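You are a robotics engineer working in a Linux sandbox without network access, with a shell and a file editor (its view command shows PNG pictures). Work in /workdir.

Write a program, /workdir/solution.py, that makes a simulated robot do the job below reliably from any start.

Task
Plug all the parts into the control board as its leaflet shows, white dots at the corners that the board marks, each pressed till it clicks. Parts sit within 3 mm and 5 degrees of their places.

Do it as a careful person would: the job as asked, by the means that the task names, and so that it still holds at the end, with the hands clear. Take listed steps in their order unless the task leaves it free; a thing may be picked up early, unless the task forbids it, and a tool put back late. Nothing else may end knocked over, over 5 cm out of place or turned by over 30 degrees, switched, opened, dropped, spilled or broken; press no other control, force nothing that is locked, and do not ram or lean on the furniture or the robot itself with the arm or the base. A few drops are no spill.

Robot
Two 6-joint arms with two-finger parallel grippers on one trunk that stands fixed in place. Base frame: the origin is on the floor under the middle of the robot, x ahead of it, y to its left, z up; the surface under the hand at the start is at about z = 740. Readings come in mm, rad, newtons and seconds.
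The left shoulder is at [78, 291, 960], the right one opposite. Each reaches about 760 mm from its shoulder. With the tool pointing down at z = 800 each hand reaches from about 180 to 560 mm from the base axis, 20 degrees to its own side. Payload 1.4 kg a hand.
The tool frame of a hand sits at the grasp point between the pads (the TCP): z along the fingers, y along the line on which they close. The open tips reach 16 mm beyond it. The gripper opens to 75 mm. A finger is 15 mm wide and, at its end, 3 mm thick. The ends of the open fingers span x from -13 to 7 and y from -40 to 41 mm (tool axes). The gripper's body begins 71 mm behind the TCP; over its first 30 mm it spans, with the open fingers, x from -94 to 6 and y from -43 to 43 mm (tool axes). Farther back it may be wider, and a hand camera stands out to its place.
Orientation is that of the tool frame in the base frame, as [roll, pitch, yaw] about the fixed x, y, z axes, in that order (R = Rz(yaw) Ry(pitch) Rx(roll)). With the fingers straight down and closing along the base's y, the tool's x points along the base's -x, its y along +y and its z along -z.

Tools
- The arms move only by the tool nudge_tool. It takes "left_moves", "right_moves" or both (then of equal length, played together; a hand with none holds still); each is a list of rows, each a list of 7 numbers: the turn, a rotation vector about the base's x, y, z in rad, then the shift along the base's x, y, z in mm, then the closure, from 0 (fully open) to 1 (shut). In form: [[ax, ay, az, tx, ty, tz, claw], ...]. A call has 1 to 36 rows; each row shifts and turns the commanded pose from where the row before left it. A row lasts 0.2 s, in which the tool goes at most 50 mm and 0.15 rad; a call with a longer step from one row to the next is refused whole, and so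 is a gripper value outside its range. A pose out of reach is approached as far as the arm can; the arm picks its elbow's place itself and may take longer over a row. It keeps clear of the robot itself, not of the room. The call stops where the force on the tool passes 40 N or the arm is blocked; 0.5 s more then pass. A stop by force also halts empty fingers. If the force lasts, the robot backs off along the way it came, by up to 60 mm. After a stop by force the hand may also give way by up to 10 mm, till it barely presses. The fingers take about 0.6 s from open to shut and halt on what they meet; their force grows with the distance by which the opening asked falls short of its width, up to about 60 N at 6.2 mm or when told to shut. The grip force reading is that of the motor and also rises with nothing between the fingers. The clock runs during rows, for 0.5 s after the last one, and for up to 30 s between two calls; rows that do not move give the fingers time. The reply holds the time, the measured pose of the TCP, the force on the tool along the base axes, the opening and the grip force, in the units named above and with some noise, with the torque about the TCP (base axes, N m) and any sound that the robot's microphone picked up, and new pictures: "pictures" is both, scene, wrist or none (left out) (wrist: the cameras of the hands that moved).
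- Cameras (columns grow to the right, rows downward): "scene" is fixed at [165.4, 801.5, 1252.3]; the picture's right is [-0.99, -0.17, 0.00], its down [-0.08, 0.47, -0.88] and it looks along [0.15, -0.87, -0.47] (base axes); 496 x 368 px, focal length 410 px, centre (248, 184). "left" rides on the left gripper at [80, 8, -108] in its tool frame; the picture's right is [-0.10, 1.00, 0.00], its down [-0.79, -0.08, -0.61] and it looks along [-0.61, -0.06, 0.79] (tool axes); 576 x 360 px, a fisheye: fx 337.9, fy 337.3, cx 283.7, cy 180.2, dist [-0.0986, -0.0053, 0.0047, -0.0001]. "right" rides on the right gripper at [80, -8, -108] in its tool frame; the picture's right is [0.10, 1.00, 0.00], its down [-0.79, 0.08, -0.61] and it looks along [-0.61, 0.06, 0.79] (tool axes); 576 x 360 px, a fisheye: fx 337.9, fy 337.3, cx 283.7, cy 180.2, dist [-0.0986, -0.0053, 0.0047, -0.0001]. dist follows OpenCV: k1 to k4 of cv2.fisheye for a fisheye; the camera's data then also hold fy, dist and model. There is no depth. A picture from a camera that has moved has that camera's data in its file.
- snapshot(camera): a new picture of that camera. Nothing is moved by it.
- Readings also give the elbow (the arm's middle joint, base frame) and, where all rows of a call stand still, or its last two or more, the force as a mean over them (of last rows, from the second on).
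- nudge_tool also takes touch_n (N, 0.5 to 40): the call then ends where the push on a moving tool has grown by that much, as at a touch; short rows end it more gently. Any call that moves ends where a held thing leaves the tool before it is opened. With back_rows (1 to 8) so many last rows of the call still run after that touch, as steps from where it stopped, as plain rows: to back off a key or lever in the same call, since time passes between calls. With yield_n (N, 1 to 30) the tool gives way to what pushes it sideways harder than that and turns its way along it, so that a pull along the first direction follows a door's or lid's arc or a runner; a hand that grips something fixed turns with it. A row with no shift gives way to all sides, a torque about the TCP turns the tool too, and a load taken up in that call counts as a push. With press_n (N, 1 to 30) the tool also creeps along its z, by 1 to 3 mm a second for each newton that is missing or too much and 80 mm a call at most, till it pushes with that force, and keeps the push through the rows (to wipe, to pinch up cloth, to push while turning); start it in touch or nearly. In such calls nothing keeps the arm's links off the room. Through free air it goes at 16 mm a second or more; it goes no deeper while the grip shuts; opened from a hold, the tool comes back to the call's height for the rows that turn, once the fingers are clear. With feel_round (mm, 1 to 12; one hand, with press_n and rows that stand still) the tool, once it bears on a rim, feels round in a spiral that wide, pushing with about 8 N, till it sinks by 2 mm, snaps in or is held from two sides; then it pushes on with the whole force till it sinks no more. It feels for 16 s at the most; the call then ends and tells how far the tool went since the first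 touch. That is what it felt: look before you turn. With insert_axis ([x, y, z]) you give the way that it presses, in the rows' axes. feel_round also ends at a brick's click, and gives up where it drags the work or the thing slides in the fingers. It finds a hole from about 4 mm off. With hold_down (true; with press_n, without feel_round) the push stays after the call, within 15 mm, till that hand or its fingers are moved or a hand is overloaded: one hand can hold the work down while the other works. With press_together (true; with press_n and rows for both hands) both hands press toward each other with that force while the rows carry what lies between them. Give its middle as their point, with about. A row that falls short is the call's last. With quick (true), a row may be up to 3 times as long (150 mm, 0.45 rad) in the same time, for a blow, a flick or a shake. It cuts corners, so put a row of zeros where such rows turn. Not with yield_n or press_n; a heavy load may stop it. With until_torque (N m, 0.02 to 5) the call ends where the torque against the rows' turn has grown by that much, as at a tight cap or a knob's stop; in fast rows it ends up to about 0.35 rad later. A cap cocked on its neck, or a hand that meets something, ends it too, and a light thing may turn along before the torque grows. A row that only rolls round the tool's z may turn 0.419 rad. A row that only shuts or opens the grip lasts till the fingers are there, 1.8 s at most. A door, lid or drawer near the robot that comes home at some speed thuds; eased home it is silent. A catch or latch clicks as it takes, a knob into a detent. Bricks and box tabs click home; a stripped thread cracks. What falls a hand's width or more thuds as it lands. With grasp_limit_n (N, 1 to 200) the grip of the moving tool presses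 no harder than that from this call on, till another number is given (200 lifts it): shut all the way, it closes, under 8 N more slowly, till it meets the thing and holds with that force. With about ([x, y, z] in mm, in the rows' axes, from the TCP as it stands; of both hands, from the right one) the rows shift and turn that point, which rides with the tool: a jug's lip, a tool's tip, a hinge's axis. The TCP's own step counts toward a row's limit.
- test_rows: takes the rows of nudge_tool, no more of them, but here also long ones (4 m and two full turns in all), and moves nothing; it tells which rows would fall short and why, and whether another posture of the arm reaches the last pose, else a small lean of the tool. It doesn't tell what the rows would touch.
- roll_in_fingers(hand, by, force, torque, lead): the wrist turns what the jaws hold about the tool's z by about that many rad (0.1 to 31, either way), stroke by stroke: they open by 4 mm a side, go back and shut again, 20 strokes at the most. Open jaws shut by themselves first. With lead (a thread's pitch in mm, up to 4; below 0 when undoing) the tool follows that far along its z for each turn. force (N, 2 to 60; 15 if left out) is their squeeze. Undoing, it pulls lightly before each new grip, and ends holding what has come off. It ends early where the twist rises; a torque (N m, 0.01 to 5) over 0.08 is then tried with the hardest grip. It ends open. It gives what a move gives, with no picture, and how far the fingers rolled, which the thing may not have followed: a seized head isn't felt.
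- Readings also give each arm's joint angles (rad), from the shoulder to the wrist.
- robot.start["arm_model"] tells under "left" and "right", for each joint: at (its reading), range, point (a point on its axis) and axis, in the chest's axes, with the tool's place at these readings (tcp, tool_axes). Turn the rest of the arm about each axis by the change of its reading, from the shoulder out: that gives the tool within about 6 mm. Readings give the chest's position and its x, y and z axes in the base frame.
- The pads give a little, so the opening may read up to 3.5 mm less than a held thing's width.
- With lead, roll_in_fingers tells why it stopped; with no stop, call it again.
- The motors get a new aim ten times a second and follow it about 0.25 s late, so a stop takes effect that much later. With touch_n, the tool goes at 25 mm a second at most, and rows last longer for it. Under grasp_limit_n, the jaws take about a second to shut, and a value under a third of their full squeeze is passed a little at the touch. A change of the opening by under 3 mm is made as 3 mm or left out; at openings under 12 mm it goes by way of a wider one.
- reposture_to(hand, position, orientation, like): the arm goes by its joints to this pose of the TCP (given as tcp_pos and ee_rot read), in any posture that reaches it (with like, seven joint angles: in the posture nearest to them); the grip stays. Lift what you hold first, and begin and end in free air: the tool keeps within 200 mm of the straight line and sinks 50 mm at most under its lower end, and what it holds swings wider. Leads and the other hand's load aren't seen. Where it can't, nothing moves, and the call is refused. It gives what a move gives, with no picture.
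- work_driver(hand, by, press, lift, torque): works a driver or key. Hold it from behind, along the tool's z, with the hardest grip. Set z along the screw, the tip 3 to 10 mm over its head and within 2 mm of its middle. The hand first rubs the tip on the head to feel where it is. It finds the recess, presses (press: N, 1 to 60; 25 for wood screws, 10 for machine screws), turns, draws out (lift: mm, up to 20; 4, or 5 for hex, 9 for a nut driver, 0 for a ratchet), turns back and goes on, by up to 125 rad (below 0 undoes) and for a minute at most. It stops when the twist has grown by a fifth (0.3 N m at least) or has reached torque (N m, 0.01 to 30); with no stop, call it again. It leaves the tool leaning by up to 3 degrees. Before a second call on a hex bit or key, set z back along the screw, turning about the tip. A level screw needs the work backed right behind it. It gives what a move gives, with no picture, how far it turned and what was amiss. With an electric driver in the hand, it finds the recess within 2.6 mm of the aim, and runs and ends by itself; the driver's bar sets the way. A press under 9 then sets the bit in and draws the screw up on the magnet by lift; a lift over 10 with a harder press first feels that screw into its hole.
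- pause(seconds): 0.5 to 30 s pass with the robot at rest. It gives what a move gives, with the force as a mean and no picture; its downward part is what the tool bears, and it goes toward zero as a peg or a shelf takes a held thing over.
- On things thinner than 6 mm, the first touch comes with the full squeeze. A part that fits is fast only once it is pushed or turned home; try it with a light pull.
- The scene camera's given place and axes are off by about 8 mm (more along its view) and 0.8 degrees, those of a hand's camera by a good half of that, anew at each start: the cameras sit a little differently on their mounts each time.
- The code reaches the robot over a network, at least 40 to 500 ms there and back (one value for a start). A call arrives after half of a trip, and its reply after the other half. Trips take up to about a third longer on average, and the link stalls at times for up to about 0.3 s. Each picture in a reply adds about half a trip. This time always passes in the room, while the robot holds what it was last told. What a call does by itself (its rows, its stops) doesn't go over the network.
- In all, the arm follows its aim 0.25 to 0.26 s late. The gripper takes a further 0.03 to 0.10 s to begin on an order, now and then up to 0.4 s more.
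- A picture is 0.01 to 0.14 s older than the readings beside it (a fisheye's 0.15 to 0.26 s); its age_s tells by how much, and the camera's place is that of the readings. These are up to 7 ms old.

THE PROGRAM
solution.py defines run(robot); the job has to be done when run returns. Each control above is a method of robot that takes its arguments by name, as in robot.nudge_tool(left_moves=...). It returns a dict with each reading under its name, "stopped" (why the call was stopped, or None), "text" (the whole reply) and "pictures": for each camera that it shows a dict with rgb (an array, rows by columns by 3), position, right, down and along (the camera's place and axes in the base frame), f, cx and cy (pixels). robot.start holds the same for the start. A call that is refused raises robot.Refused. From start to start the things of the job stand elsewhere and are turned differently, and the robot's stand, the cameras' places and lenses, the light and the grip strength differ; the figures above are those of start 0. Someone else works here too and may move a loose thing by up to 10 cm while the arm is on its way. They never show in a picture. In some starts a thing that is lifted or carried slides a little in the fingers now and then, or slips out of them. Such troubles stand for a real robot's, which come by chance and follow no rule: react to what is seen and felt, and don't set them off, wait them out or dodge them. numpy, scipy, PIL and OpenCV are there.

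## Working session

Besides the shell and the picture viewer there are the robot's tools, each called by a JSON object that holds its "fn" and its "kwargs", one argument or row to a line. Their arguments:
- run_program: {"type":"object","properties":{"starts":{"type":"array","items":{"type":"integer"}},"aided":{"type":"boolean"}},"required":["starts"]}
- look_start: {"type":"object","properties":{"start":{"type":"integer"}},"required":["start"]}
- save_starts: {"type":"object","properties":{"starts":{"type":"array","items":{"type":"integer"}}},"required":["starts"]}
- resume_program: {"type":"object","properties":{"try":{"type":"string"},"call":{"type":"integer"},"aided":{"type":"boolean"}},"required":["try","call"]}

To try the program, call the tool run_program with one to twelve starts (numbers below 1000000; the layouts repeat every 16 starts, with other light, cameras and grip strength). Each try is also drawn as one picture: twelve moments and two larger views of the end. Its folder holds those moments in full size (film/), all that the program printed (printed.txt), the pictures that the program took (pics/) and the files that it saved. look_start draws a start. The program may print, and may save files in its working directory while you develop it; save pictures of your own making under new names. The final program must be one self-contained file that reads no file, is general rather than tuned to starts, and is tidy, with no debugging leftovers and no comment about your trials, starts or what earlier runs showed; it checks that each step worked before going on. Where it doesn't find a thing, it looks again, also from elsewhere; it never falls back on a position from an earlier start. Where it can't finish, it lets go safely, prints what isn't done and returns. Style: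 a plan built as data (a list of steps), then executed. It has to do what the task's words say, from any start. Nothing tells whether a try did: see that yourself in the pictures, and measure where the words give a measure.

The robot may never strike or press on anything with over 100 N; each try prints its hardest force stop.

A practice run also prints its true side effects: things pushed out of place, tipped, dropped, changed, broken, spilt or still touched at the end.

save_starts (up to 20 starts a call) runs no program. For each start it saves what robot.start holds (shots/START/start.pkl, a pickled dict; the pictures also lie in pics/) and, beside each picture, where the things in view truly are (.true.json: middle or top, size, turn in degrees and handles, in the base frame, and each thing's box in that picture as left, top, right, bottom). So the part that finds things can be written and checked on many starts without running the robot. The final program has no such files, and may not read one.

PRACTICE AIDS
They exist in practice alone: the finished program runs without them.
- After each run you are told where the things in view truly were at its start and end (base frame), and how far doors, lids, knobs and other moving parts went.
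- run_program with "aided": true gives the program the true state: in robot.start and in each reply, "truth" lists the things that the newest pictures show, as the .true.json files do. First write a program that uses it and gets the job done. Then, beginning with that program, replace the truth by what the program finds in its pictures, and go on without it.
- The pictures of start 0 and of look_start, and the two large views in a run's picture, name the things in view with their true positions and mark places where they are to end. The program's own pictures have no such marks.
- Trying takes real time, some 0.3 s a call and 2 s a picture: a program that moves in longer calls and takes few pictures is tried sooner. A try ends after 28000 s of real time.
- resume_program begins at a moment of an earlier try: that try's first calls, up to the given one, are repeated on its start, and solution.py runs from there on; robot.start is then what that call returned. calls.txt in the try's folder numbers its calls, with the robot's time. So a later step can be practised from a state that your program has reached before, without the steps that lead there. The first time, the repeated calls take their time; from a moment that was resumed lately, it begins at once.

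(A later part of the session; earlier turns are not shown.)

```bash
cd /workdir; cat src/j_move.py src/k_run.py
```

```text
# ---------------------------------------------------------------- moving the parts

PADS = np.array([0, 0, 8.0])
PRESSES = (14, 21, 27, 32, 32)
FLEX = 0.22
TRAIL = 6.0
FEELERS = [(0, 0), (0, 0), (1.3, 0), (-1.3, 0), (0, 1.3), (0, -1.3), (1.8, 1.8), (-1.8, -1.8), (1.8, -1.8), (-1.8, 1.8)]


def rise(hand, height=HOVER):
    hand.glide(shift(z=height) @ hand.tool(), 7, rest=0, touching=True)


def lower_onto(hand, tool):
    """Lowers the open hand to the pose. False if it does not get close enough to grip."""
    hand.glide(tool, 6)
    for trims_left in range(4, -1, -1):
        miss = carry(inverse(tool) @ hand.tool(), PADS) - PADS
        trace("down", miss)  # dev
        if (np.abs(miss) < np.array([1.3, 2.5, 1.3]) * (1 if trims_left > 1 else 1.7)).all():
            return True
        if np.linalg.norm(miss) > (10 if trims_left > 3 else 6) or not trims_left:
            return False
        hand.approach(tool, PADS, 2)


def pick(shop, part, transfer, seen):
    """Takes the part, which the view has just shown, and measures how it sits in the fingers."""
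    hand, grasp, kind = transfer.hand, transfer.grasp, part.kind
    hand.closure = 1 - grasp.opening / WIDEST
    over = shift(z=HOVER) @ skewed(kind, part.frame, transfer.skew) @ grasp.tool
    shop.travel(hand, hand.within_reach(over), rest=3, pictures="wrist")
    view = shop.view(hand, part)
    before = part.frame  # dev
    shop.measure(part, [seen, view], (2, 0.7))
    colours, edges = shop.rate(part, view)
    trace("hover", colours, edges, twist_between(before, part.frame) / np.repeat([DEG, 1], 3))  # dev
    keep("hover", hand, shop)  # dev
    if edges < (0.33 if colours > 0 else 0.45):
        raise Trouble("the part is no longer there")
    frame = skewed(kind, part.frame, transfer.skew)
    if not lower_onto(hand, frame @ grasp.tool):
        raise Trouble("the fingers did not get round the part")
    hand.open_to(0, 4, pictures="wrist")
    trace("closed", hand.gap, grasp.width)  # dev
    if not grasp.width - 4 < hand.gap < np.ptp(kind.corners @ grasp.tool[:3, 1]) + 1.5:
        keep("missed", hand, shop)  # dev
        hand.open_to(grasp.opening + 4)
        raise Trouble("the fingers did not grip the part as planned")
    planned = inverse(grasp.tool) @ shift(*kind.middle)

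    def squeezed():
        offset = twist_between(planned, inverse(hand.tool()) @ frame @ shift(*kind.middle))
        return moved(planned, offset * (0, 1, 0, 1, 0, 1)) @ shift(*-kind.middle)

    part.grip = hand.first_grip = squeezed()
    hand.load, hand.held_gap = part, hand.gap
    view, tool, unsure, bodies = shop.view(hand), hand.tool(), 0.7 + abs(transfer.skew) / 12, shop.bodies()
    frames = [tool @ squeezed()]
    frames.append(refine(kind, frames[0], [view], bodies, doubt((0.3, 0.3, 1), (unsure, unsure, 0.08)), 5))
    expected, measured = (agreement(kind, frame, view, bodies) for frame in frames)
    believed = measured > 0.5 and (mismatch(kind, *frames)[0] < 3 * unsure or measured > expected + 0.2)
    part.frame = frames[int(believed)]
    part.grip = hand.first_grip = inverse(tool) @ part.frame
    trace("held", believed, expected, measured, twist_between(*[frame @ shift(*kind.middle) for frame in frames]) / np.repeat([DEG, 1], 3))  # dev
    keep("held", hand, shop)  # dev
    rise(hand)
    shop.map_terrain()


def slips(tool, centre):
    """Twists about a held part's middle for its usual slips: round the pads, up or down, and across."""
    closing = tool[:3, 1]
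    across = np.cross(closing, (0, 0, 1)) / np.linalg.norm(closing[:2])
    return np.array([np.r_[closing, np.cross(closing, centre - carry(tool, PADS))] * 6 * DEG,
                     np.r_[0, 0, 0, 2.5 * np.cross(across, closing)], np.r_[0, 0, 0, 0.5 * across]])


def check_grip(shop, hand):
    """Measures from the newest picture how the load sits in the fingers. False if that is no longer sure."""
    if hand.gap < hand.held_gap - 3:
        raise Trouble("the part slipped out of the fingers")
    part, kind, view, bodies = hand.load, hand.load.kind, shop.view(hand), shop.bodies()
    tool = hand.tool()
    firm = refine(kind, tool @ part.grip, [view], bodies, doubt(0.4, 0.12), 3)
    ways, matcher = slips(tool, kind.centre(firm)), Matcher(kind, [view], kind.centre(firm))
    starts = [tool @ part.grip, matcher.slide(firm, 4.5 * ways) if matcher.views else firm]
    frames = [firm] + [refine(kind, start, [view], bodies, ways.T @ ways + doubt(0.4, 0.15), 7) for start in starts]
    edges = [agreement(kind, frame, view, bodies) for frame in frames]
    frames.append(skewed(kind, firm, 180, firm[:3, 2]))
    flaws = blemishes(kind, frames, [view], bodies)
    best = max([0] + [k for k in (1, 2) if edges[k] > max(edges[0] + 0.08, 0.5) and flaws[k] < flaws[0] - 6],
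               key=edges.__getitem__)
    trace("grip", best, edges, flaws, hand.gap - hand.held_gap, *[(twist_between(tool @ part.grip @ shift(*kind.middle), frame @ shift(*kind.middle)) / np.repeat([DEG, 1], 3))[[0, 1, 3, 4, 5]].round(1) for frame in frames[:3]])  # dev
    keep("grip", hand, shop, frames)  # dev
    if flaws[3] < 0.8 * flaws[:3].min() - 15:
        flip = inverse(firm) @ frames[3]
        part.grip, part.frame, hand.first_grip = part.grip @ flip, part.frame @ flip, hand.first_grip @ flip
        return False
    part.grip = inverse(tool) @ frames[best]
    return edges[best] > 0.3


def bring(shop, hand, tool):
    """Carries the load till the hand has that pose, and checks how it is held."""
    shop.travel(hand, hand.within_reach(tool), rest=3, pictures="wrist")
    return check_grip(shop, hand)


def can_hold(shop, hand, tool):
    """Whether the hand, with its fingers as they are, has room at the pose and reaches it."""
    gaps = np.array([hand.gap])
    return (shop.terrain.risk(tool[None], gaps, gaps) + joint_cost(hand, tool[None]))[0] < np.inf


def let_go(hand, gap):
    part, hand.load = hand.load, None
    hand.open_to(gap)
    part.frame, part.grip = hand.tool() @ part.grip, None
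    rise(hand)


def put_down(shop, hand, target, gap):
    """Sets the load down at the pose; if it has slid far in the fingers, as near to that as the hand can come."""
    part, kind = hand.load, hand.load.kind
    tool = target @ inverse(hand.first_grip)
    if bring(shop, hand, shift(z=24) @ tool) and can_hold(shop, hand, shift(z=1.5) @ target @ inverse(part.grip)):
        tool = target @ inverse(part.grip)
    lowest = [carry(frame, kind.corners)[:, 2].min() for frame in (target, tool @ part.grip)]
    hand.glide(shift(z=max(lowest[0] - lowest[1], -3) - 2.5) @ tool, 5, touching=True)
    trace("put", twist_between(target, hand.tool() @ part.grip) / np.repeat([DEG, 1], 3))  # dev
    let_go(hand, gap)
    flat = laid_flat(kind, part.frame)
    part.frame = part.frame if flat is None else flat


def press_home(hand, height, mouth):
    """Presses ever harder till the part clicks, but hard only if it has sunk into the socket; then eases off."""
    plug, load = hand.load.grip[:3, 3], 0
    for force in PRESSES:
        if not hand.can_push(plug, force):
            trace("NOROOM", force)  # dev
            break
        load = force * hand.push(hand.joints, plug, [force - 4, force])
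        trace("pressed", force, height(), hand.clicked, hand.reply[hand.side + "_wrist_force"])  # dev
        if hand.clicked or force > PRESSES[0] and height() + FLEX * load > mouth - 3:
            break
    hand.push(hand.joints, plug, [load / 2, 0])


def insert(shop, hand, seat, mouth):
    """Feels for the socket with the load and presses it home. False if the part is still loose in the hand."""
    part = hand.load

    def over(x=0.0, y=0.0, z=0.0):
        return shop.board @ shift(x, y, z) @ seat

    def tool(*place):
        return over(*place) @ inverse(part.grip)

    def height():
        return (hand.tool() @ part.grip)[2, 3] - seat[2, 3]

    def offset():  # dev
        return twist_between(over(), hand.tool() @ part.grip) / np.repeat([DEG, 1], 3)  # dev

    hand.clicked, jams = False, 0
    for x, y in FEELERS:
        if not bring(shop, hand, tool(x, y, mouth + 15)) or not can_hold(shop, hand, tool(0, 0, 2.5)):
            return False
        plug = part.grip[:3, 3]
        hand.glide(tool(x, y, mouth + 3), 4)
        for _ in range(3):
            if np.linalg.norm((hand.tool() @ part.grip - over(x, y))[:2, 3]) > 1.2:
                hand.approach(tool(x, y, mouth + 2.5), plug, 2)
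        trace("above", (x, y), offset())  # dev
        hand.approach(tool(x, y, mouth - 6), plug, 4, touching=True)
        trace("entered", offset())  # dev
        hand.push(hand.within_reach(tool(x, y, min(height(), mouth - 3))), plug, [3, 5])
        trace("leaned", offset())  # dev
        if height() < mouth + 3 and not hand.clicked:
            press_home(hand, height, mouth)
        trace("after", offset())  # dev
        if hand.clicked:
            return True
        jams += height() < mouth - 4
        rise(hand, 22)
        trace("pulled", offset())  # dev
        if jams > 1:
            break
    return False


def recover(shop, hand):
    """After trouble: notes where a lost load fell, sets down one that is still held, and gets the hand up."""
    part = hand.load
    if part and hand.gap < hand.held_gap - 3:
        part.frame, part.grip, hand.load = hand.tool() @ part.grip, None, None
        part.frame[2, 3] -= part.centre()[2] - 8
        part.searches = 0
    rise(hand)
    if hand.load:
        put_down(shop, hand, part.frame, hand.gap + 12)


def rake(shop, part):
    """Draws a far part nearer with the shut fingers. False if there is no way to."""
    found = strokes(shop.hands, Terrain(shop.obstacles(part)), carry(part.frame, part.kind.points))
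    stroke = min(found, key=lambda stroke: stroke.cost, default=None)
    if not stroke or distance_out(shop.nearest_hand(part.centre()), part.centre()) < 560:
        return False
    hand, hand.closure = stroke.hand, 1.0
    trace("RAKE", part.kind.name, hand.side, part.centre(), stroke.way, stroke.cost, hand.readings(stroke.tool) / DEG, carry(stroke.tool, RAKE))  # dev
    shop.travel(hand, hand.within_reach(shift(z=HOVER) @ stroke.tool), rest=3, pictures="wrist")
    shop.look(hand)
    keep("rake", hand, shop)  # dev
    hand.glide(shift(z=12) @ stroke.tool, 6)
    hand.approach(stroke.tool, RAKE, 3, touching=True)
    trace("raking", carry(hand.tool(), RAKE) - carry(stroke.tool, RAKE))  # dev
    end = shift(*stroke.way * (1 + TRAIL / np.linalg.norm(stroke.way))) @ stroke.tool
    hand.command([hand.pushing(joints, RAKE, 0) for joints in hand.line(end, 4)], 2)
    trace("raked", carry(hand.tool(), RAKE) - carry(stroke.tool, RAKE) - stroke.way, hand.reply[hand.side + "_wrist_force"])  # dev
    part.frame = shift(*(carry(hand.tool(), RAKE) - carry(stroke.tool, RAKE))[:2]) @ part.frame
    part.searches = 0
    rise(hand)
    return True


def move(shop, part, plan, seat=None):
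    """Looks at a part and makes the first transfer of a plan for it, or rakes it in if that would be awkward."""
    transfer = plan(part)
    looker = transfer.hand if transfer else shop.nearest_hand(part.centre())
    seen = shop.inspect(looker, part)
    transfer = seen and plan(part)
    if seen and (not transfer or transfer.pick_cost > AWKWARD) and rake(shop, part):
        return
    if not transfer:
        return shop.search(part)
    hand, gap, goal = transfer.hand, transfer.grasp.width + 12, inverse(shop.board) @ transfer.target
    pitch = lambda frame: -np.arcsin((frame @ transfer.grasp.tool)[2, 0]) / DEG  # dev
    trace("PLAN", part.kind.name, hand.side, transfer.final, transfer.cost, "xyz"[np.abs(transfer.grasp.tool[:3, 1]).argmax()], pitch(part.frame), pitch(transfer.target), transfer.skew, transfer.grasp.tool[:3, 3], part.centre())  # dev
    try:
        pick(shop, part, transfer, seen)
        part.searches = 0
        if not transfer.final:
            put_down(shop, hand, transfer.target, max(gap, transfer.grasp.opening))
        elif insert(shop, hand, goal, seat.mouth):
            part.seat = goal
            let_go(hand, gap - 6)
        else:
            raise Trouble("the part did not click home")
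    except Trouble as trouble:
        trace("TROUBLE", trouble)  # dev
        part.flops.append(transfer)
        recover(shop, hand)


def planner(shop, seat, future=()):
    """Gives a function that plans a part's next transfer toward the seat.

    With the bodies that will be on the board later, it plans one to a stop that these leave within reach.
    """
    def plan(part):
        now = Terrain(shop.obstacles(part))
        route = Route(part.kind, shop.hands, Terrain(shop.obstacles(part) + future) if future else now)
        goals = [shop.board @ seat.frame @ spin("z", angle) for angle in part.kind.turns]
        return route.first_transfer(Route(part.kind, shop.hands, now).picks(part.frame), goals, part.flops, not future)

    return plan


def persist(action, done, tries):
    """Repeats an action till it is done, whatever trouble it meets."""
    for _ in range(tries):
        if done():
            break
        try:
            action()
        except Trouble as trouble:
            trace("TROUBLE2", trouble)  # dev
    return done()


def plug(shop, name, label):
    """Plugs in a part of that kind, of two the one with the easier way."""
    seat, parts = SEATS[label], [part for part in shop.parts if part.kind.name == name and part.seat is None]
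    plan = planner(shop, seat)

    def effort(part):
        transfer = plan(part)
        return transfer.cost if transfer else np.inf

    def advance():
        for hand in shop.hands:
            if hand.load:
                recover(shop, hand)
        known = [part for part in parts if part.frame is not None]
        if known:
            move(shop, min(known, key=effort) if known[1:] else known[0], plan, seat)
        else:
            shop.search(parts[0])

    def filled():
        return any(part.seat is not None and apart(part.seat, seat.frame)[0] < 5 for part in shop.parts)

    if not persist(advance, filled, 8):
        raise Trouble("the part is not in yet")


def fetch_far_parts(shop):
    """Brings forward, while the board is bare, the parts that would be hard to reach across it in their turn."""
    kinds = {part.kind.name: part.kind for part in shop.parts}
    for part in sorted(shop.loose(), key=lambda part: distance_out(shop.nearest_hand(part.centre()), part.centre())):
        turn_number = max(k for k, (name, _) in enumerate(LEAFLET) if name == part.kind.name)
        future = [(kinds[name].shape, shop.board @ SEATS[label].frame) for name, label in LEAFLET[:turn_number]]

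        def easy():
            return (part.frame is None or part.centre()[0] < 60
                    or Route(part.kind, shop.hands, Terrain(shop.obstacles(part) + future)).picks(part.frame)[0].min() < AWKWARD)

        plan = planner(shop, SEATS[LEAFLET[turn_number][1]], future)
        persist(lambda: move(shop, part, plan), easy, 7)


def clear_hands(shop):
    """Sets down whatever is still held and parks both hands."""
    for hand in shop.hands:
        if hand.load:
            recover(shop, hand)
        hand.closure = 0.0
        if shop.terrain and not hand.parked:
            shop.park(hand, rest=3)


# ---------------------------------------------------------------- the plan

Step = namedtuple("Step", "title action arguments", defaults=[()])
PLAN = [
    Step("find where the hands' cameras sit", Workshop.prepare),
    Step("find the board and the parts", Workshop.survey),
    Step("bring forward the parts that lie behind the board", fetch_far_parts),
    *[Step(f"plug the {name} into {label}", plug, (name, label)) for name, label in LEAFLET],
]
LAST_STEP = Step("take the hands clear", clear_hands)


def attempt(shop, step):
    """Carries out a step, up to three times if it meets trouble, and tells whether it worked."""
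    for _ in range(3):
        try:
            step.action(shop, *step.arguments)
            return True
        except (Trouble, shop.refusal, np.linalg.LinAlgError) as trouble:
            trace("ATTEMPT", trouble)  # dev
            print(f"{step.title}: {trouble}")
    return False


def run(robot):
    shop, left = Workshop(robot), list(PLAN)
    shop, left = resumed(shop, left)  # dev
    while left and attempt(shop, left[0]):
        trace("DONE", left[0].title)  # dev
        left.pop(0)
        checkpoint(shop, len(left))  # dev
    if not attempt(shop, LAST_STEP):
        left.append(LAST_STEP)
    print("Not done: " + "; ".join(step.title for step in left) if left else "All parts have clicked home.")
```

```bash
cd /workdir; cat src/i_work.py src/g_hand.py
```

```text
# ---------------------------------------------------------------- getting about and looking

ATTITUDES = np.array([(yaw, pitch) for yaw in range(-130, 131, 10) for pitch in range(-30, 51, 5)])
ATTITUDE_POSES = np.array([attitude(*angles) for angles in ATTITUDES])
SURVEY = [(0, 40, -40), (130, 90, 0), (110, 290, 0), (-10, 230, -70), (-130, 310, -60), (-140, 100, -90)]


class Trouble(Exception):
    """Something did not go as planned."""


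class Part:
    """A part, its pose on the bench (None while it is lost) and, while it is held, its pose in the hand."""

    def __init__(self, kind):
        self.kind, self.frame, self.grip, self.seat = kind, None, None, None
        self.flops, self.searches = [], 0

    def centre(self):
        return self.kind.centre(self.frame)


class Workshop:
    """What is known about the bench, and the ways to get about it and to learn more."""

    def __init__(self, robot):
        self.hands = [Hand(robot, side) for side in SIDE]
        self.hands[0].other, self.hands[1].other = self.hands[::-1]
        kinds = {name: Kind(name) for name in PART_SOLIDS}
        self.parts = [Part(kinds[name]) for name, _ in LEAFLET]
        self.place, self.board, self.terrain = USUAL_BENCH, np.eye(4), None
        self.decoys, self.random, self.refusal = [], np.random.default_rng(0), robot.Refused

    def loose(self):
        return [part for part in self.parts if part.frame is not None and part.grip is None and part.seat is None]

    def fixtures(self):
        return [(BENCH, np.eye(4)), (BOARD, self.board)] + [
            (part.kind.shape, self.board @ part.seat) for part in self.parts if part.seat is not None]

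    def bodies(self, without=None):
        return self.fixtures() + [(part.kind.shape, part.frame) for part in self.loose() if part is not without]

    def obstacles(self, without=None):
        return self.bodies(without) + [(CLUTTER, np.eye(4)), (TRUNK, shift(*-self.place)),
                                       (leaflet([part.centre() for part in self.loose()]), np.eye(4))]

    def nearest_hand(self, place):
        return min(self.hands, key=lambda hand: distance_out(hand, place))

    def map_terrain(self):
        self.terrain = Terrain(self.obstacles())

    def travel(self, hand, joints, clearance=22, **options):
        """Goes straight up, over whatever is in the way and straight down to the joint readings."""
        for other in self.hands:
            if other is not hand and not other.parked:
                self.park(other)
        hand.parked = False
        count, stretched = int(np.abs(joints - hand.joints).max() / 0.1) + 2, joints[2] < STRETCHED
        steps = np.linspace(hand.joints, joints, count)
        tools = np.array([hand.calibration.tool(step, hand.heading) for step in steps])
        load = carry(hand.load.grip, hand.load.kind.corners) if hand.load else np.zeros((1, 3))
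        sway = np.interp(steps[:, 2] - STRETCHED, (-0.1, 0.15), (35, 0))
        lacks = np.maximum(clearance + sway - self.terrain.headroom(tools, hand.gap, load), 0)
        lifts = (lacks - 14 * np.maximum(np.abs(np.subtract.outer(range(count), range(count))) - 1, 0)).max(1)
        path = [shift(z=lift) @ tool for lift, tool in zip(lifts, tools)]
        descent = [lifts[-1]] * 12 + [*np.arange(lifts[-1], 0, -8)] if stretched else np.arange(lifts[-1] - 20, 0, -20)
        path += [shift(z=lift) @ tools[-1] for lift in descent]
        trace("travel", hand.side, count, lifts.max())  # dev
        if not hand.follow([hand.within_reach(tool) for tool in path] + [joints], **options):
            raise Trouble(f"the {hand.side} arm was stopped on its way")
        distance, angle = apart(hand.tool(), tools[-1])
        if distance > 50 or angle > 7:
            trace("ASTRAY", (hand.joints - joints) / DEG)  # dev
            hand.lose_track()
            raise Trouble(f"the {hand.side} arm did not get where it was sent")

    def park(self, hand, **options):
        sign = SIDE[hand.side]
        joints = joints_for(hand.side, shift(300, 400 * sign, 1030) @ attitude(25 * sign, 70))
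        if self.terrain:
            self.travel(hand, joints, **options)
        else:
            hand.follow(np.linspace(hand.joints, joints, 4)[1:], **options)
        hand.parked = True

    def watch(self, hand, place, distances, clearance, liking):
        """Takes a picture of the place, clear of the fingers. liking rates the ways it can be seen."""
        cameras = np.tile(ATTITUDE_POSES @ hand.mount, (len(distances), 1, 1))
        rays = cameras[:, :3, :3] @ (0, -np.sin(0.27), np.cos(0.27))
        lengths = np.repeat(distances, len(ATTITUDES))
        cameras[:, :3, 3] = place - rays * lengths[:, None]
        tools = cameras @ inverse(hand.mount)
        costs = joint_cost(hand, tools) + (lengths - lengths.min()) / 40 + np.abs(np.arccos(-rays[:, 2]) / DEG - 27) / 15
        costs -= liking(rays, np.tile(ATTITUDES[:, 0], len(distances)), tools)
        usable = np.flatnonzero(costs < np.inf)
        usable = usable[self.terrain.headroom(tools[usable], WIDEST, np.zeros((1, 3))) > clearance]
        if not len(usable):
            return False
        hand.closure = 0.0
        self.travel(hand, hand.readings(tools[usable[costs[usable].argmin()]]), clearance, rest=3, pictures="wrist")
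        return True

    def look(self, hand, search=0):
        """Finds the poses of the camera and the board from the newest picture, and learns from them if they fit."""
        scenery, guess, bodies = hand.shots()[1], hand.tool() @ hand.mount, self.bodies()
        if search:
            fix = search_camera(scenery, guess, bodies, search)
        else:
            fix = locate_camera(scenery, guess, bodies, (1, 3), (0.25, 0.5, 0.5, 1, 1))
            if fix.agreement < 0.55:
                fix = max(fix, locate_camera(scenery, guess, bodies, (2, 8), (0.25,) * 4 + (0.5, 0.5, 0.5, 1, 1)),
                          key=lambda fix: fix.agreement)
        trace("look", hand.side, fix.agreement, apart(guess @ inverse(hand.mount), fix.camera @ inverse(hand.mount)), (twist_between(np.eye(4), fix.board) / np.repeat([DEG, 1], 3))[SLIDE])  # dev
        if fix.agreement < 0.45:
            return False
        coupling = np.linalg.solve(fix.information[6:, 6:], fix.information[6:, :6])
        hand.calibration.learn(hand.joints, hand.heading, hand.mount, fix.camera,
                               fix.information[:6, :6] - fix.information[:6, 6:] @ coupling)
        self.board = slid(fix.board, -coupling @ twist_between(fix.camera, hand.tool() @ hand.mount))
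        return True

    def view(self, hand, without=None):
        self.look(hand)
        return hand.view(self.bodies(without))

    def prepare(self):
        """Parks both hands and finds where their cameras sit, from pictures of the fingers."""
        for hand in sorted(self.hands, key=lambda hand: -abs(chain(hand.side, hand.joints)[-1][1, 3])):
            self.park(hand, rest=3, pictures="wrist")
            pictures = [(hand.picture(), hand.gap)]
            hand.open_to(38, 8, pictures="wrist")
            hand.mount, misfit = fit_mount(hand.side, hand.lens, pictures + [(hand.picture(), hand.gap)])
            trace("mount", hand.side, misfit)  # dev
            hand.closure = 0.0
            if misfit > 2:
                raise Trouble(f"the {hand.side} fingers do not show as they should")

    def find_bench(self, hand):
        sign, hand.parked = SIDE[hand.side], False
        for x, y, yaw, pitch in ((400, 120, -20, 8), (360, 60, -35, 15), (430, 180, -30, 0), (340, 120, -10, 20)):
            hand.calibration = Calibration(hand.side, self.place)
            joints = joints_for(hand.side, shift(x, y * sign, 990) @ attitude(yaw * sign, pitch))
            hand.follow(np.linspace(hand.joints, joints, 4)[1:], rest=3, pictures="wrist")
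            if self.look(hand, 160):
                self.place = hand.calibration.bench_place()
                self.map_terrain()
                return hand.view(self.fixtures())
        raise Trouble("the board is not to be seen")

    def scan(self, hand, targets, search=0):
        """Views from above of the targets, each a place and the yaw that the hand should have."""
        views = []
        for x, y, yaw in targets:
            if (self.watch(hand, (x, y, 0), (290, 330), 50, lambda rays, yaws, tools: -np.abs(yaws - yaw) / 50)
                    and (self.look(hand, 0 if views else search) or self.look(hand, 40))):
                views.append(hand.view(self.fixtures()))
        return views

    def survey(self):
        """Looks all over the bench with both hands."""
        views = []
        for hand in self.hands:
            sign, new = SIDE[hand.side], not hand.calibration.pictures
            views += [self.find_bench(hand)] if new else []
            views += self.scan(hand, [(x, y * sign, yaw * sign) for x, y, yaw in SURVEY], 40 * new)
            self.place = hand.calibration.bench_place()
            self.park(hand)
        self.take_stock(views)

    def take_stock(self, views):
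        """Forgets the loose parts that the views show to be gone, and looks in them for all that are lost."""
        for part in self.loose():
            matcher = Matcher(part.kind, views, part.centre())
            if matcher.best > 0.2 and matcher.improve(part.frame, (2, 2, 3, 2, 2, 1), 2, 35).quality < 0.12:
                trace("gone", part.kind.name, part.centre())  # dev
                part.frame = None
        lost = [part for part in self.parts if part.frame is None]
        taken = [part.centre() for part in self.loose()] + self.decoys
        for part, match in zip(lost, find_parts([part.kind for part in lost], views, self.fixtures(), taken)):
            part.frame = match and match.frame
            trace("found", part.kind.name, match and (match.quality, part.centre(), part.frame[2, :3]))  # dev
        self.map_terrain()

    def search(self, part):
        """Looks for a part round where it was last, the next time everywhere, and then for all loose parts afresh."""
        part.searches += 1
        last, part.frame = part.frame is not None and part.centre(), None
        trace("SEARCH", part.kind.name, part.searches)  # dev
        if part.searches % 3 == 1 and last is not False:
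            hand = self.nearest_hand(last)
            bearing = np.arctan2(*(last - hand.calibration.shoulder())[1::-1]) / DEG
            views = self.scan(hand, [(*last[:2], bearing + yaw) for yaw in (-70, 0, 70)])
            return self.take_stock(views) if views else None
        if part.searches % 3 == 2 and last is not False:
            self.decoys.append(last)
        elif part.searches % 3 == 0:
            self.decoys = []
            for other in self.loose():
                other.frame = None
        self.survey()

    def measure(self, part, views, spread):
        """Refines a loose part's pose, which is known to so many degrees and mm."""
        kind, bodies = part.kind, self.bodies(part)
        frame = laid_flat(kind, part.frame)
        if frame is None:
            part.frame = refine(kind, part.frame, views, bodies, doubt(*spread))
            frame = laid_flat(kind, part.frame)
        if frame is not None:
            part.frame = refine(kind, frame, views, bodies, doubt((0.05, 0.05, spread[0]), (spread[1], spread[1], 0.03)))

    def rate(self, part, view):
        """How well the colours and the edges in a view bear out a loose part's pose."""
        matcher = Matcher(part.kind, [view], part.centre())
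        return (matcher.rate(part.frame[None])[1][0] if matcher.views else 0.0,
                agreement(part.kind, part.frame, view, self.bodies(part)))

    def inspect(self, hand, part):
        """Looks closely at a loose part, if it can from where its dot shows, and again if it lies otherwise than thought.

        Gives the last view if the part is there.
        """
        def liking(rays, yaws, tools):
            return (np.interp(rays @ part.frame[:3, 2], (-0.4, -0.1), (1.5, 0)) * (len(part.kind.turns) == 1)
                    - 0.5 * np.abs(hand.calibration.true_joints(tools) - hand.joints).max(1)
                    + 0.4 * (len(part.flops) + part.searches) * rays @ self.random.normal(size=3))

        self.map_terrain()
        kind, views = part.kind, []
        while len(views) < 3 and self.watch(hand, part.centre(), (170, 200, 240, 290), 22, liking):
            views, before = [self.view(hand, part), *views], part.frame
            matcher = Matcher(kind, views[:2], part.centre())
            if not matcher.views:
                break
            matches = [matcher.improve(before, (3, 3, 6, 2.5, 2.5, 0.5), 3)]
            if matches[0].quality < 0.3:
                matches = distinct(kind, matches + matcher.explore(matcher.glance(*part.centre()[:2])[1]))
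            part.frame = settled(kind, matcher.decide(matches, self.bodies(part), before).frame, views[0].camera, before)
            self.measure(part, views[:2], (3, 1.5))
            colours, edges = self.rate(part, views[0])
            trace("inspect", kind.name, colours, edges, mismatch(kind, before, part.frame), laid_flat(kind, part.frame) is not None)  # dev
            keep("inspect", hand, self)  # dev
            if edges < 0.45 or colours < 0.12:
                part.frame = before
                break
            if mismatch(kind, before, part.frame)[1] < 25 or len(views) > 2:
                return views[0]
        return None


# ---------------------------------------------------------------- the hand's shape

FINGER_FRONT, FINGER_TIP = 6.4, 15.7
FINGER_SECTIONS = np.array([  # z, x of the sloping edge, y of the pad, y of the back
    (FINGER_TIP, -5.3, 0.3, 2.7), (-13.4, -28, 0.8, 7.5), (-38, -53, 2, 17.7), (-54, -90, 2.7, 24.3),
    (-66, -94, 3, 25)])
FINGER_OUTLINE = np.array([(6.4, 22.2, -48.7), (6.6, 7.5, -13.4), (6.4, 2.75, 14.7), (5.2, 0.65, 15.7),
                           (-5.3, 0.25, 14.6), (-19.3, 0.1, -3), (-35.9, 1.3, -21.4), (-45.7, 1.95, -31.8)])
WIDEST = 75.0


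def finger_shape(sign):
    rings = [[(x, sign * y, z) for x in (FINGER_FRONT, edge) for y in (pad, back)]
             for z, edge, pad, back in FINGER_SECTIONS]
    return Shape([hull("black", a + b) for a, b in zip(rings, rings[1:])]
                 + [("black", (-94, 9), sorted((-45 * sign, 27 * sign)), (-100, -56))])


FINGERS = {sign: finger_shape(sign) for sign in (1, -1)}


def finger_bodies(tool, gap):
    return [(shape, tool @ shift(y=sign * gap / 2)) for sign, shape in FINGERS.items()]


def nominal_mount(side):
    return shift(80, 8 * SIDE[side], -108) @ spin("z", 5.7 * SIDE[side]) @ spin("y", -37.6) @ spin("z", 90)


def outline_distance(rgb):
    """Signed distance from the outline of dark things, on a grid of quarter pixels."""
    grey = cv2.resize(blur(rgb.astype(np.float32).mean(2), 0.7), None, fx=4, fy=4, interpolation=cv2.INTER_CUBIC)
    low, high = cv2.erode(grey, np.ones((41, 41))), cv2.dilate(grey, np.ones((41, 41)))
< truncated lines 288-355 >
...)[:3, 3]

    def shoulder(self):
        return self.stand[:3, 3] + self.state[self.STAND][3:]

    def error(self, state, load, heading):
        return state[self.OFFSET] + state[self.SAG] * load + state[self.PLAY] * heading + state[self.LOCAL]

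    def tool(self, joints, heading, state=None, load=None):
        state = self.state if state is None else state
        load = gravity_load(self.side, joints) if load is None else load
        base, flange = self.ends(state)
        return base @ chain(self.side, joints + self.error(state, load, heading))[-1] @ flange

    def true_joints(self, tools):
        base, flange = self.ends(self.state)
        return joints_for(self.side, inverse(base) @ tools @ inverse(flange))

    def readings(self, tool, heading):
        joints = self.true_joints(tool)
        return joints - self.error(self.state, gravity_load(self.side, joints - self.state[self.OFFSET]), heading)

    def travel(self, angle):
        """What a picture told about one posture holds less the farther the arm has moved since."""
        kept = np.ones(36)
        kept[self.LOCAL] = np.exp(-0.03 - angle / 0.6)
        self.state *= kept
        self.spread *= np.outer(kept, kept)
        self.spread[self.LOCAL, self.LOCAL] += np.diag(self.LOCAL_SPREAD ** 2 * (1 - kept[self.LOCAL] ** 2))

    def linearise(self, joints, heading, mount, state):
        load = gravity_load(self.side, joints)
        camera = self.tool(joints, heading, state, load) @ mount
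        slopes = [twist_between(camera, self.tool(joints, heading, state + step, load) @ mount) * 1e4
                  for step in np.eye(36) * 1e-4]
        return camera, np.array(slopes).T

    def learn(self, joints, heading, mount, seen, information):
        noise = np.linalg.inv(information + 1e-6 * np.eye(6)) + np.diag(np.repeat([0.03 * DEG, 0.15], 3) ** 2)
        state = self.state
        for _ in range(2):
            camera, slopes = self.linearise(joints, heading, mount, state)
            surprise = twist_between(camera, seen) + slopes @ (state - self.state)
            excess = surprise @ np.linalg.solve(slopes @ self.spread @ slopes.T + noise, surprise) / 20
            spread = self.spread.copy()
            spread[self.LOCAL, self.LOCAL] += np.diag(self.LOCAL_SPREAD ** 2) * max(excess - 1, 0) * 4
            gain = spread @ slopes.T @ np.linalg.inv(slopes @ spread @ slopes.T + noise)
            state = self.state + gain @ surprise
        self.state, self.spread = state, spread - gain @ slopes @ spread
        self.spread, self.pictures = (self.spread + self.spread.T) / 2, self.pictures + 1


# ---------------------------------------------------------------- moving a hand

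SCATTER = np.array([0.1, 0.16, 0.2, 0.18, 0.13, 0.14]) * DEG
JOINT_SETS = np.array(list(itertools.product((0, 1), repeat=6)))
USUAL_BENCH = np.array([480, 0, 748.0])


class Servo:
    """A Kalman filter that learns where an arm's command stands and by how much each joint trails it."""

    COMMAND, LOCAL = slice(0, 6), slice(6, 12)
    LOCAL_SPREAD = np.array([0.1, 0.13, 0.17, 0.17, 0.1, 0.12]) * DEG
    TERMS = np.array([  # mean and spread, in degrees, of: offset, sag under load, friction, friction under load
        ((0, 0, -0.3, -0.1, 0, 0), (0.1, 0.2, 0.25, 0.15, 0.1, 0.2)),
        ((0, -0.13, 0.2, -0.15, -0.7, 0), (0, 0.12, 0.2, 0.12, 0.5, 0)),
        ((0.23, 0.32, 0.6, 0.48, 0.52, 0.52), (0.07, 0.15, 0.15, 0.1, 0.06, 0.07)),
        ((0, 0.44, 0.03, 0.25, 0.4, 0), (0, 0.08, 0.08, 0.08, 0.3, 0))]) * DEG

    def __init__(self, side, joints):
        self.side, self.state = side, np.r_[np.zeros(12), self.TERMS[:, 0].ravel()]
        self.spread = np.diag(np.r_[np.zeros(6), self.LOCAL_SPREAD, self.TERMS[:, 1].ravel()] ** 2)
        self.restart(joints, 0.2 * DEG)

    def slopes(self):
        """How the commanded joints change as the command turns about its own axes and shifts along the base's."""
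        joints = joints_for(self.side, self.command)
        return np.linalg.solve(jacobian(self.side, joints, np.zeros(3)),
                               np.block([[self.command[:3, :3], np.zeros((3, 3))], [np.zeros((3, 3)), np.eye(3)]]))

    def restart(self, joints, spread):
        """The robot has set the command anew, to about these joints."""
        self.command = chain(self.side, joints)[-1]
        self.spread[self.COMMAND], self.spread[:, self.COMMAND] = 0, 0
        self.spread[self.COMMAND, self.COMMAND] = np.linalg.inv(self.slopes().T @ self.slopes()) * spread ** 2

    def terms(self, joints, heading):
        load = gravity_load(self.side, joints)
        return np.hstack([np.diag(term * np.ones(6)) for term in (0, 1, 1, load, heading, heading * np.abs(load))])

    def lead(self, joints, heading=0):
        return self.terms(joints, heading) @ self.state

    def travel(self, angles):
        """What was learned about the friction at one place holds less the farther a joint has turned since."""
        kept = np.ones(len(self.state))
        kept[self.LOCAL] = np.exp(-np.abs(angles) / (4 * DEG))
        self.state *= kept
        self.spread *= np.outer(kept, kept)
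        self.spread[self.LOCAL, self.LOCAL] += np.diag(self.LOCAL_SPREAD ** 2 * (1 - kept[self.LOCAL] ** 2))

    def learn(self, start, joints, heading):
        """Learns from joints that came to rest in free air. heading is 0 for those that were to stay at the start."""
        heading = np.where((heading == 0) & (np.abs(joints - start) > 0.15 * DEG), np.sign(joints - start), heading)
        slopes = self.terms(joints, heading)
        surprise = joints_for(self.side, self.command) - joints - slopes @ self.state
        stuck = np.abs(joints - start) < 0.1 * DEG
        used = (heading != 0) & ~(stuck & (surprise * heading < 0))
        self.spread[self.LOCAL, self.LOCAL] += np.diag((used & stuck) * surprise ** 2)
        slopes[:, self.COMMAND] = -self.slopes()
        slopes, surprise = slopes[used], surprise[used]
        expected = slopes @ self.spread @ slopes.T + np.diag(SCATTER[used] ** 2)
        expected += np.diag(np.maximum(surprise ** 2 / 6 - expected.diagonal(), 0))
        gain = self.spread @ slopes.T @ np.linalg.inv(expected)
        self.state, self.spread = self.state + gain @ surprise, self.spread - gain @ expected @ gain.T
        self.command = shift(*self.state[3:6]) @ self.command @ pose(turn(self.state[:3]))
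        self.state[self.COMMAND] = 0


class Hand:
    """One arm. Its command is kept ahead of the joints by what their friction swallows."""

    def __init__(self, robot, side):
        self.robot, self.side, self.other = robot, side, None
        self.lens = Lens(robot.start["pictures"][side])
        self.mount = nominal_mount(side)
        self.read(robot.start)
        self.calibration, self.servo, self.heading = Calibration(side, USUAL_BENCH), Servo(side, self.joints), np.zeros(6)
        self.closure, self.parked, self.clicked = 0.0, False, False
        self.load, self.first_grip, self.held_gap = None, None, 0.0

    def read(self, reply):
        self.reply = reply
        self.joints = joints_for(self.side, pose(Rotation.from_euler("xyz", reply[self.side + "_ee_rot"]).as_matrix(),
                                                 reply[self.side + "_tcp_pos"]))
        self.gap = reply[self.side + "_finger_gap"]

    def tool(self):
        return self.calibration.tool(self.joints, self.heading)

    def readings(self, tool):
        return self.calibration.readings(tool, self.heading)

    def rows(self, commands):
        tools = [self.servo.command, *chain(self.side, commands)[-1]]
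        return {self.side + "_moves": [[*map(float, twist_between(a, b)), float(self.closure)]
                                       for a, b in zip(tools, tools[1:])]}

    def call(self, commands, **options):
        """One call that leads the joints' command through these values. False if it was stopped or cut short."""
        before = self.joints
        self.read(self.robot.nudge_tool(**self.rows(commands), **options))
        self.calibration.travel(np.linalg.norm(self.joints - before))
        self.servo.travel(self.joints - before)
        self.clicked |= "snap" in str(self.reply.get("heard"))
        self.servo.command = chain(self.side, commands[-1])[-1]
        cut_short = "out of reach" in self.reply["text"]
        if cut_short:
            trace("CLIPPED")  # dev
            self.lose_track()
        if self.reply["stopped"]:
            self.servo.restart(self.joints + np.clip((commands[-1] - self.joints) / 8, -0.6 * DEG, 0.6 * DEG), 0.6 * DEG)
            self.other.read(self.reply)
            self.other.servo.restart(self.other.joints, 0.2 * DEG)
        return not (self.reply["stopped"] or cut_short)

    def lose_track(self):
        """The command is not where it was thought to be: takes it to be near the joints.

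        Rows do not move an arm that was pushed past a joint's end, so such an arm is first lifted back into range.
        """
        if slack(self.joints) < -0.02:
            joints = joints_for(self.side, shift(z=40) @ chain(self.side, self.joints)[-1])
            tool = chain(self.side, np.clip(joints, JOINT_LOW + 0.06, JOINT_HIGH - 0.06))[-1]
            self.read(self.robot.reposture_to(hand=self.side, position=tool[:3, 3].tolist(),
                                              orientation=Rotation.from_matrix(tool[:3, :3]).as_euler("xyz").tolist()))
        self.servo.restart(self.joints + self.servo.lead(self.joints, self.heading), 1.5 * DEG)

    def commanded(self):
        return joints_for(self.side, self.servo.command)

    def command(self, corners, rest, **options):
        """Goes through the joint commands, one row to each where the rows' limits allow, and rests for some rows."""
        commands = []
        for start, end in zip([self.commanded(), *corners], corners):
            for count in itertools.count(1):
                tools = chain(self.side, np.linspace(start, end, count + 1))[-1]
                if (np.array([apart(a, b) for a, b in zip(tools, tools[1:])]) < (45, 8.3)).all():
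                    break
            commands += list(np.linspace(start, end, count + 1)[1:])
        commands += [corners[-1]] * rest
        while len(commands) > 36:
            if not self.call(commands[:30]):
                return False
            commands = commands[30:]
        return self.call(commands, **options)

    def follow(self, path, rest=2, touching=False, **options):
        """Runs through joint readings. Unless it may end in touch, it learns from where the joints come to rest."""
        corners, first, moving = [], self.joints, np.zeros(6, bool)
        for last, joints in zip([first, *path], path):
            stepping = np.abs(joints - last) > 0.02 * DEG
            self.heading, moving = np.where(stepping, np.sign(joints - last), self.heading), moving | stepping
            corners.append(joints + self.servo.lead(joints, moving * self.heading))
        if not self.command(corners, rest, **options):
            return False
        trace("miss", self.side[0], touching, rest, (self.joints - path[-1]) / DEG, (path[-1] - first) / DEG)  # dev
        if rest and not touching and not self.joints[2] < min(STRETCHED, first[2] - 0.1):
            self.servo.learn(first, self.joints, moving * self.heading)
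        return True

    def line(self, tool, step):
        """Joint readings along the straight line to the pose, about so many mm apart."""
        start = self.tool()
        twist = twist_between(start, tool)
        shares = np.linspace(0, 1, int(np.linalg.norm(twist * np.repeat([100, 1], 3)) / step) + 2)[1:]
        return [self.within_reach(moved(start, twist * share)) for share in shares]

    def glide(self, tool, step, **options):
        return self.follow(self.line(tool, step), **options)

    def within_reach(self, tool):
        """Joint readings for the pose, drawn in toward the shoulder if it is too far out."""
        shoulder = self.calibration.shoulder()
        for share in np.arange(0, 0.5, 0.005):
            joints = self.readings(shift(*share * (shoulder - tool[:3, 3])[:2]) @ tool)
            if joints[2] > JOINT_LOW[2] + 0.04:
                return np.clip(joints, JOINT_LOW + 0.02, JOINT_HIGH - 0.02)
        return self.joints

    def aim(self, tool, point):
        """Joint readings that bring a point of the tool frame to where that pose has it.

        Joints stick and slip, so those whose help is worth less than their scatter stay as they are.
        """
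        target = self.within_reach(tool)
        slopes = jacobian(self.side, target, point) * np.array([45, 45, 45, 1, 1, 0.6])[:, None]
        miss = slopes @ (target - self.joints)
        steps = np.linalg.pinv(slopes * JOINT_SETS[:, None], 1e-6) @ miss
        scatter = SCATTER * JOINT_SETS * np.where(np.abs(steps) > 0.6 * DEG, 0.7, 1.1)
        scatter[:, 2] *= np.interp(target[2] - STRETCHED, (0, 0.25), (3, 1))
        costs = ((steps @ slopes.T - miss) ** 2).sum(1) + scatter ** 2 @ (slopes ** 2).sum(0)
        return self.joints + steps[costs.argmin()]

    def approach(self, tool, point, rows, **options):
        """A short, exact move."""
        return self.follow(np.linspace(self.joints, self.aim(tool, point), rows + 1)[1:], **options)

    def pushing(self, joints, point, force):
        """The command that aims at the joint readings and presses down there, at a point of the tool frame."""
        return joints + self.servo.lead(joints) + deflection(
            self.side, joints + self.calibration.state[Calibration.OFFSET], point, force)

    def can_push(self, point, force):
        command = self.pushing(self.joints, point, force)
        return slack(command) > 0.01 and "fall short" not in self.robot.test_rows(**self.rows([command]))["text"]

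    def push(self, joints, point, forces, **options):
        return self.command([self.pushing(joints, point, force) for force in forces], 2, **options)

    def open_to(self, gap, rows=4, **options):
        self.closure = float(np.clip(1 - gap / WIDEST, 0, 1))
        self.call([self.commanded()] * rows, **options)

    def picture(self):
        return self.reply["pictures"][self.side]["rgb"]

    def view(self, bodies):
        return View(self.shots()[0], self.tool() @ self.mount, bodies)

    def shots(self):
        """The newest picture without the fingers, and without the load as well."""
        load = [(self.load.kind.shape, self.load.grip)] if self.load else []
        drawing = draw(self.lens, self.mount, finger_bodies(np.eye(4), self.gap) + load, (0, 0, *self.lens.size), 1)
        body = drawing.body[drawing.face]
        inside = self.lens.grid(1)[0][..., 2] > 0.5
        fingers, held = np.uint8((body == 0) | (body == 1)), np.uint8(body == 2)
        clear = inside & (cv2.dilate(fingers, np.ones((4, 4))) == 0)
        return [Shot(self.lens, self.picture(), mask) for mask in (clear, clear & (cv2.dilate(held, np.ones((13, 13))) == 0))]
```

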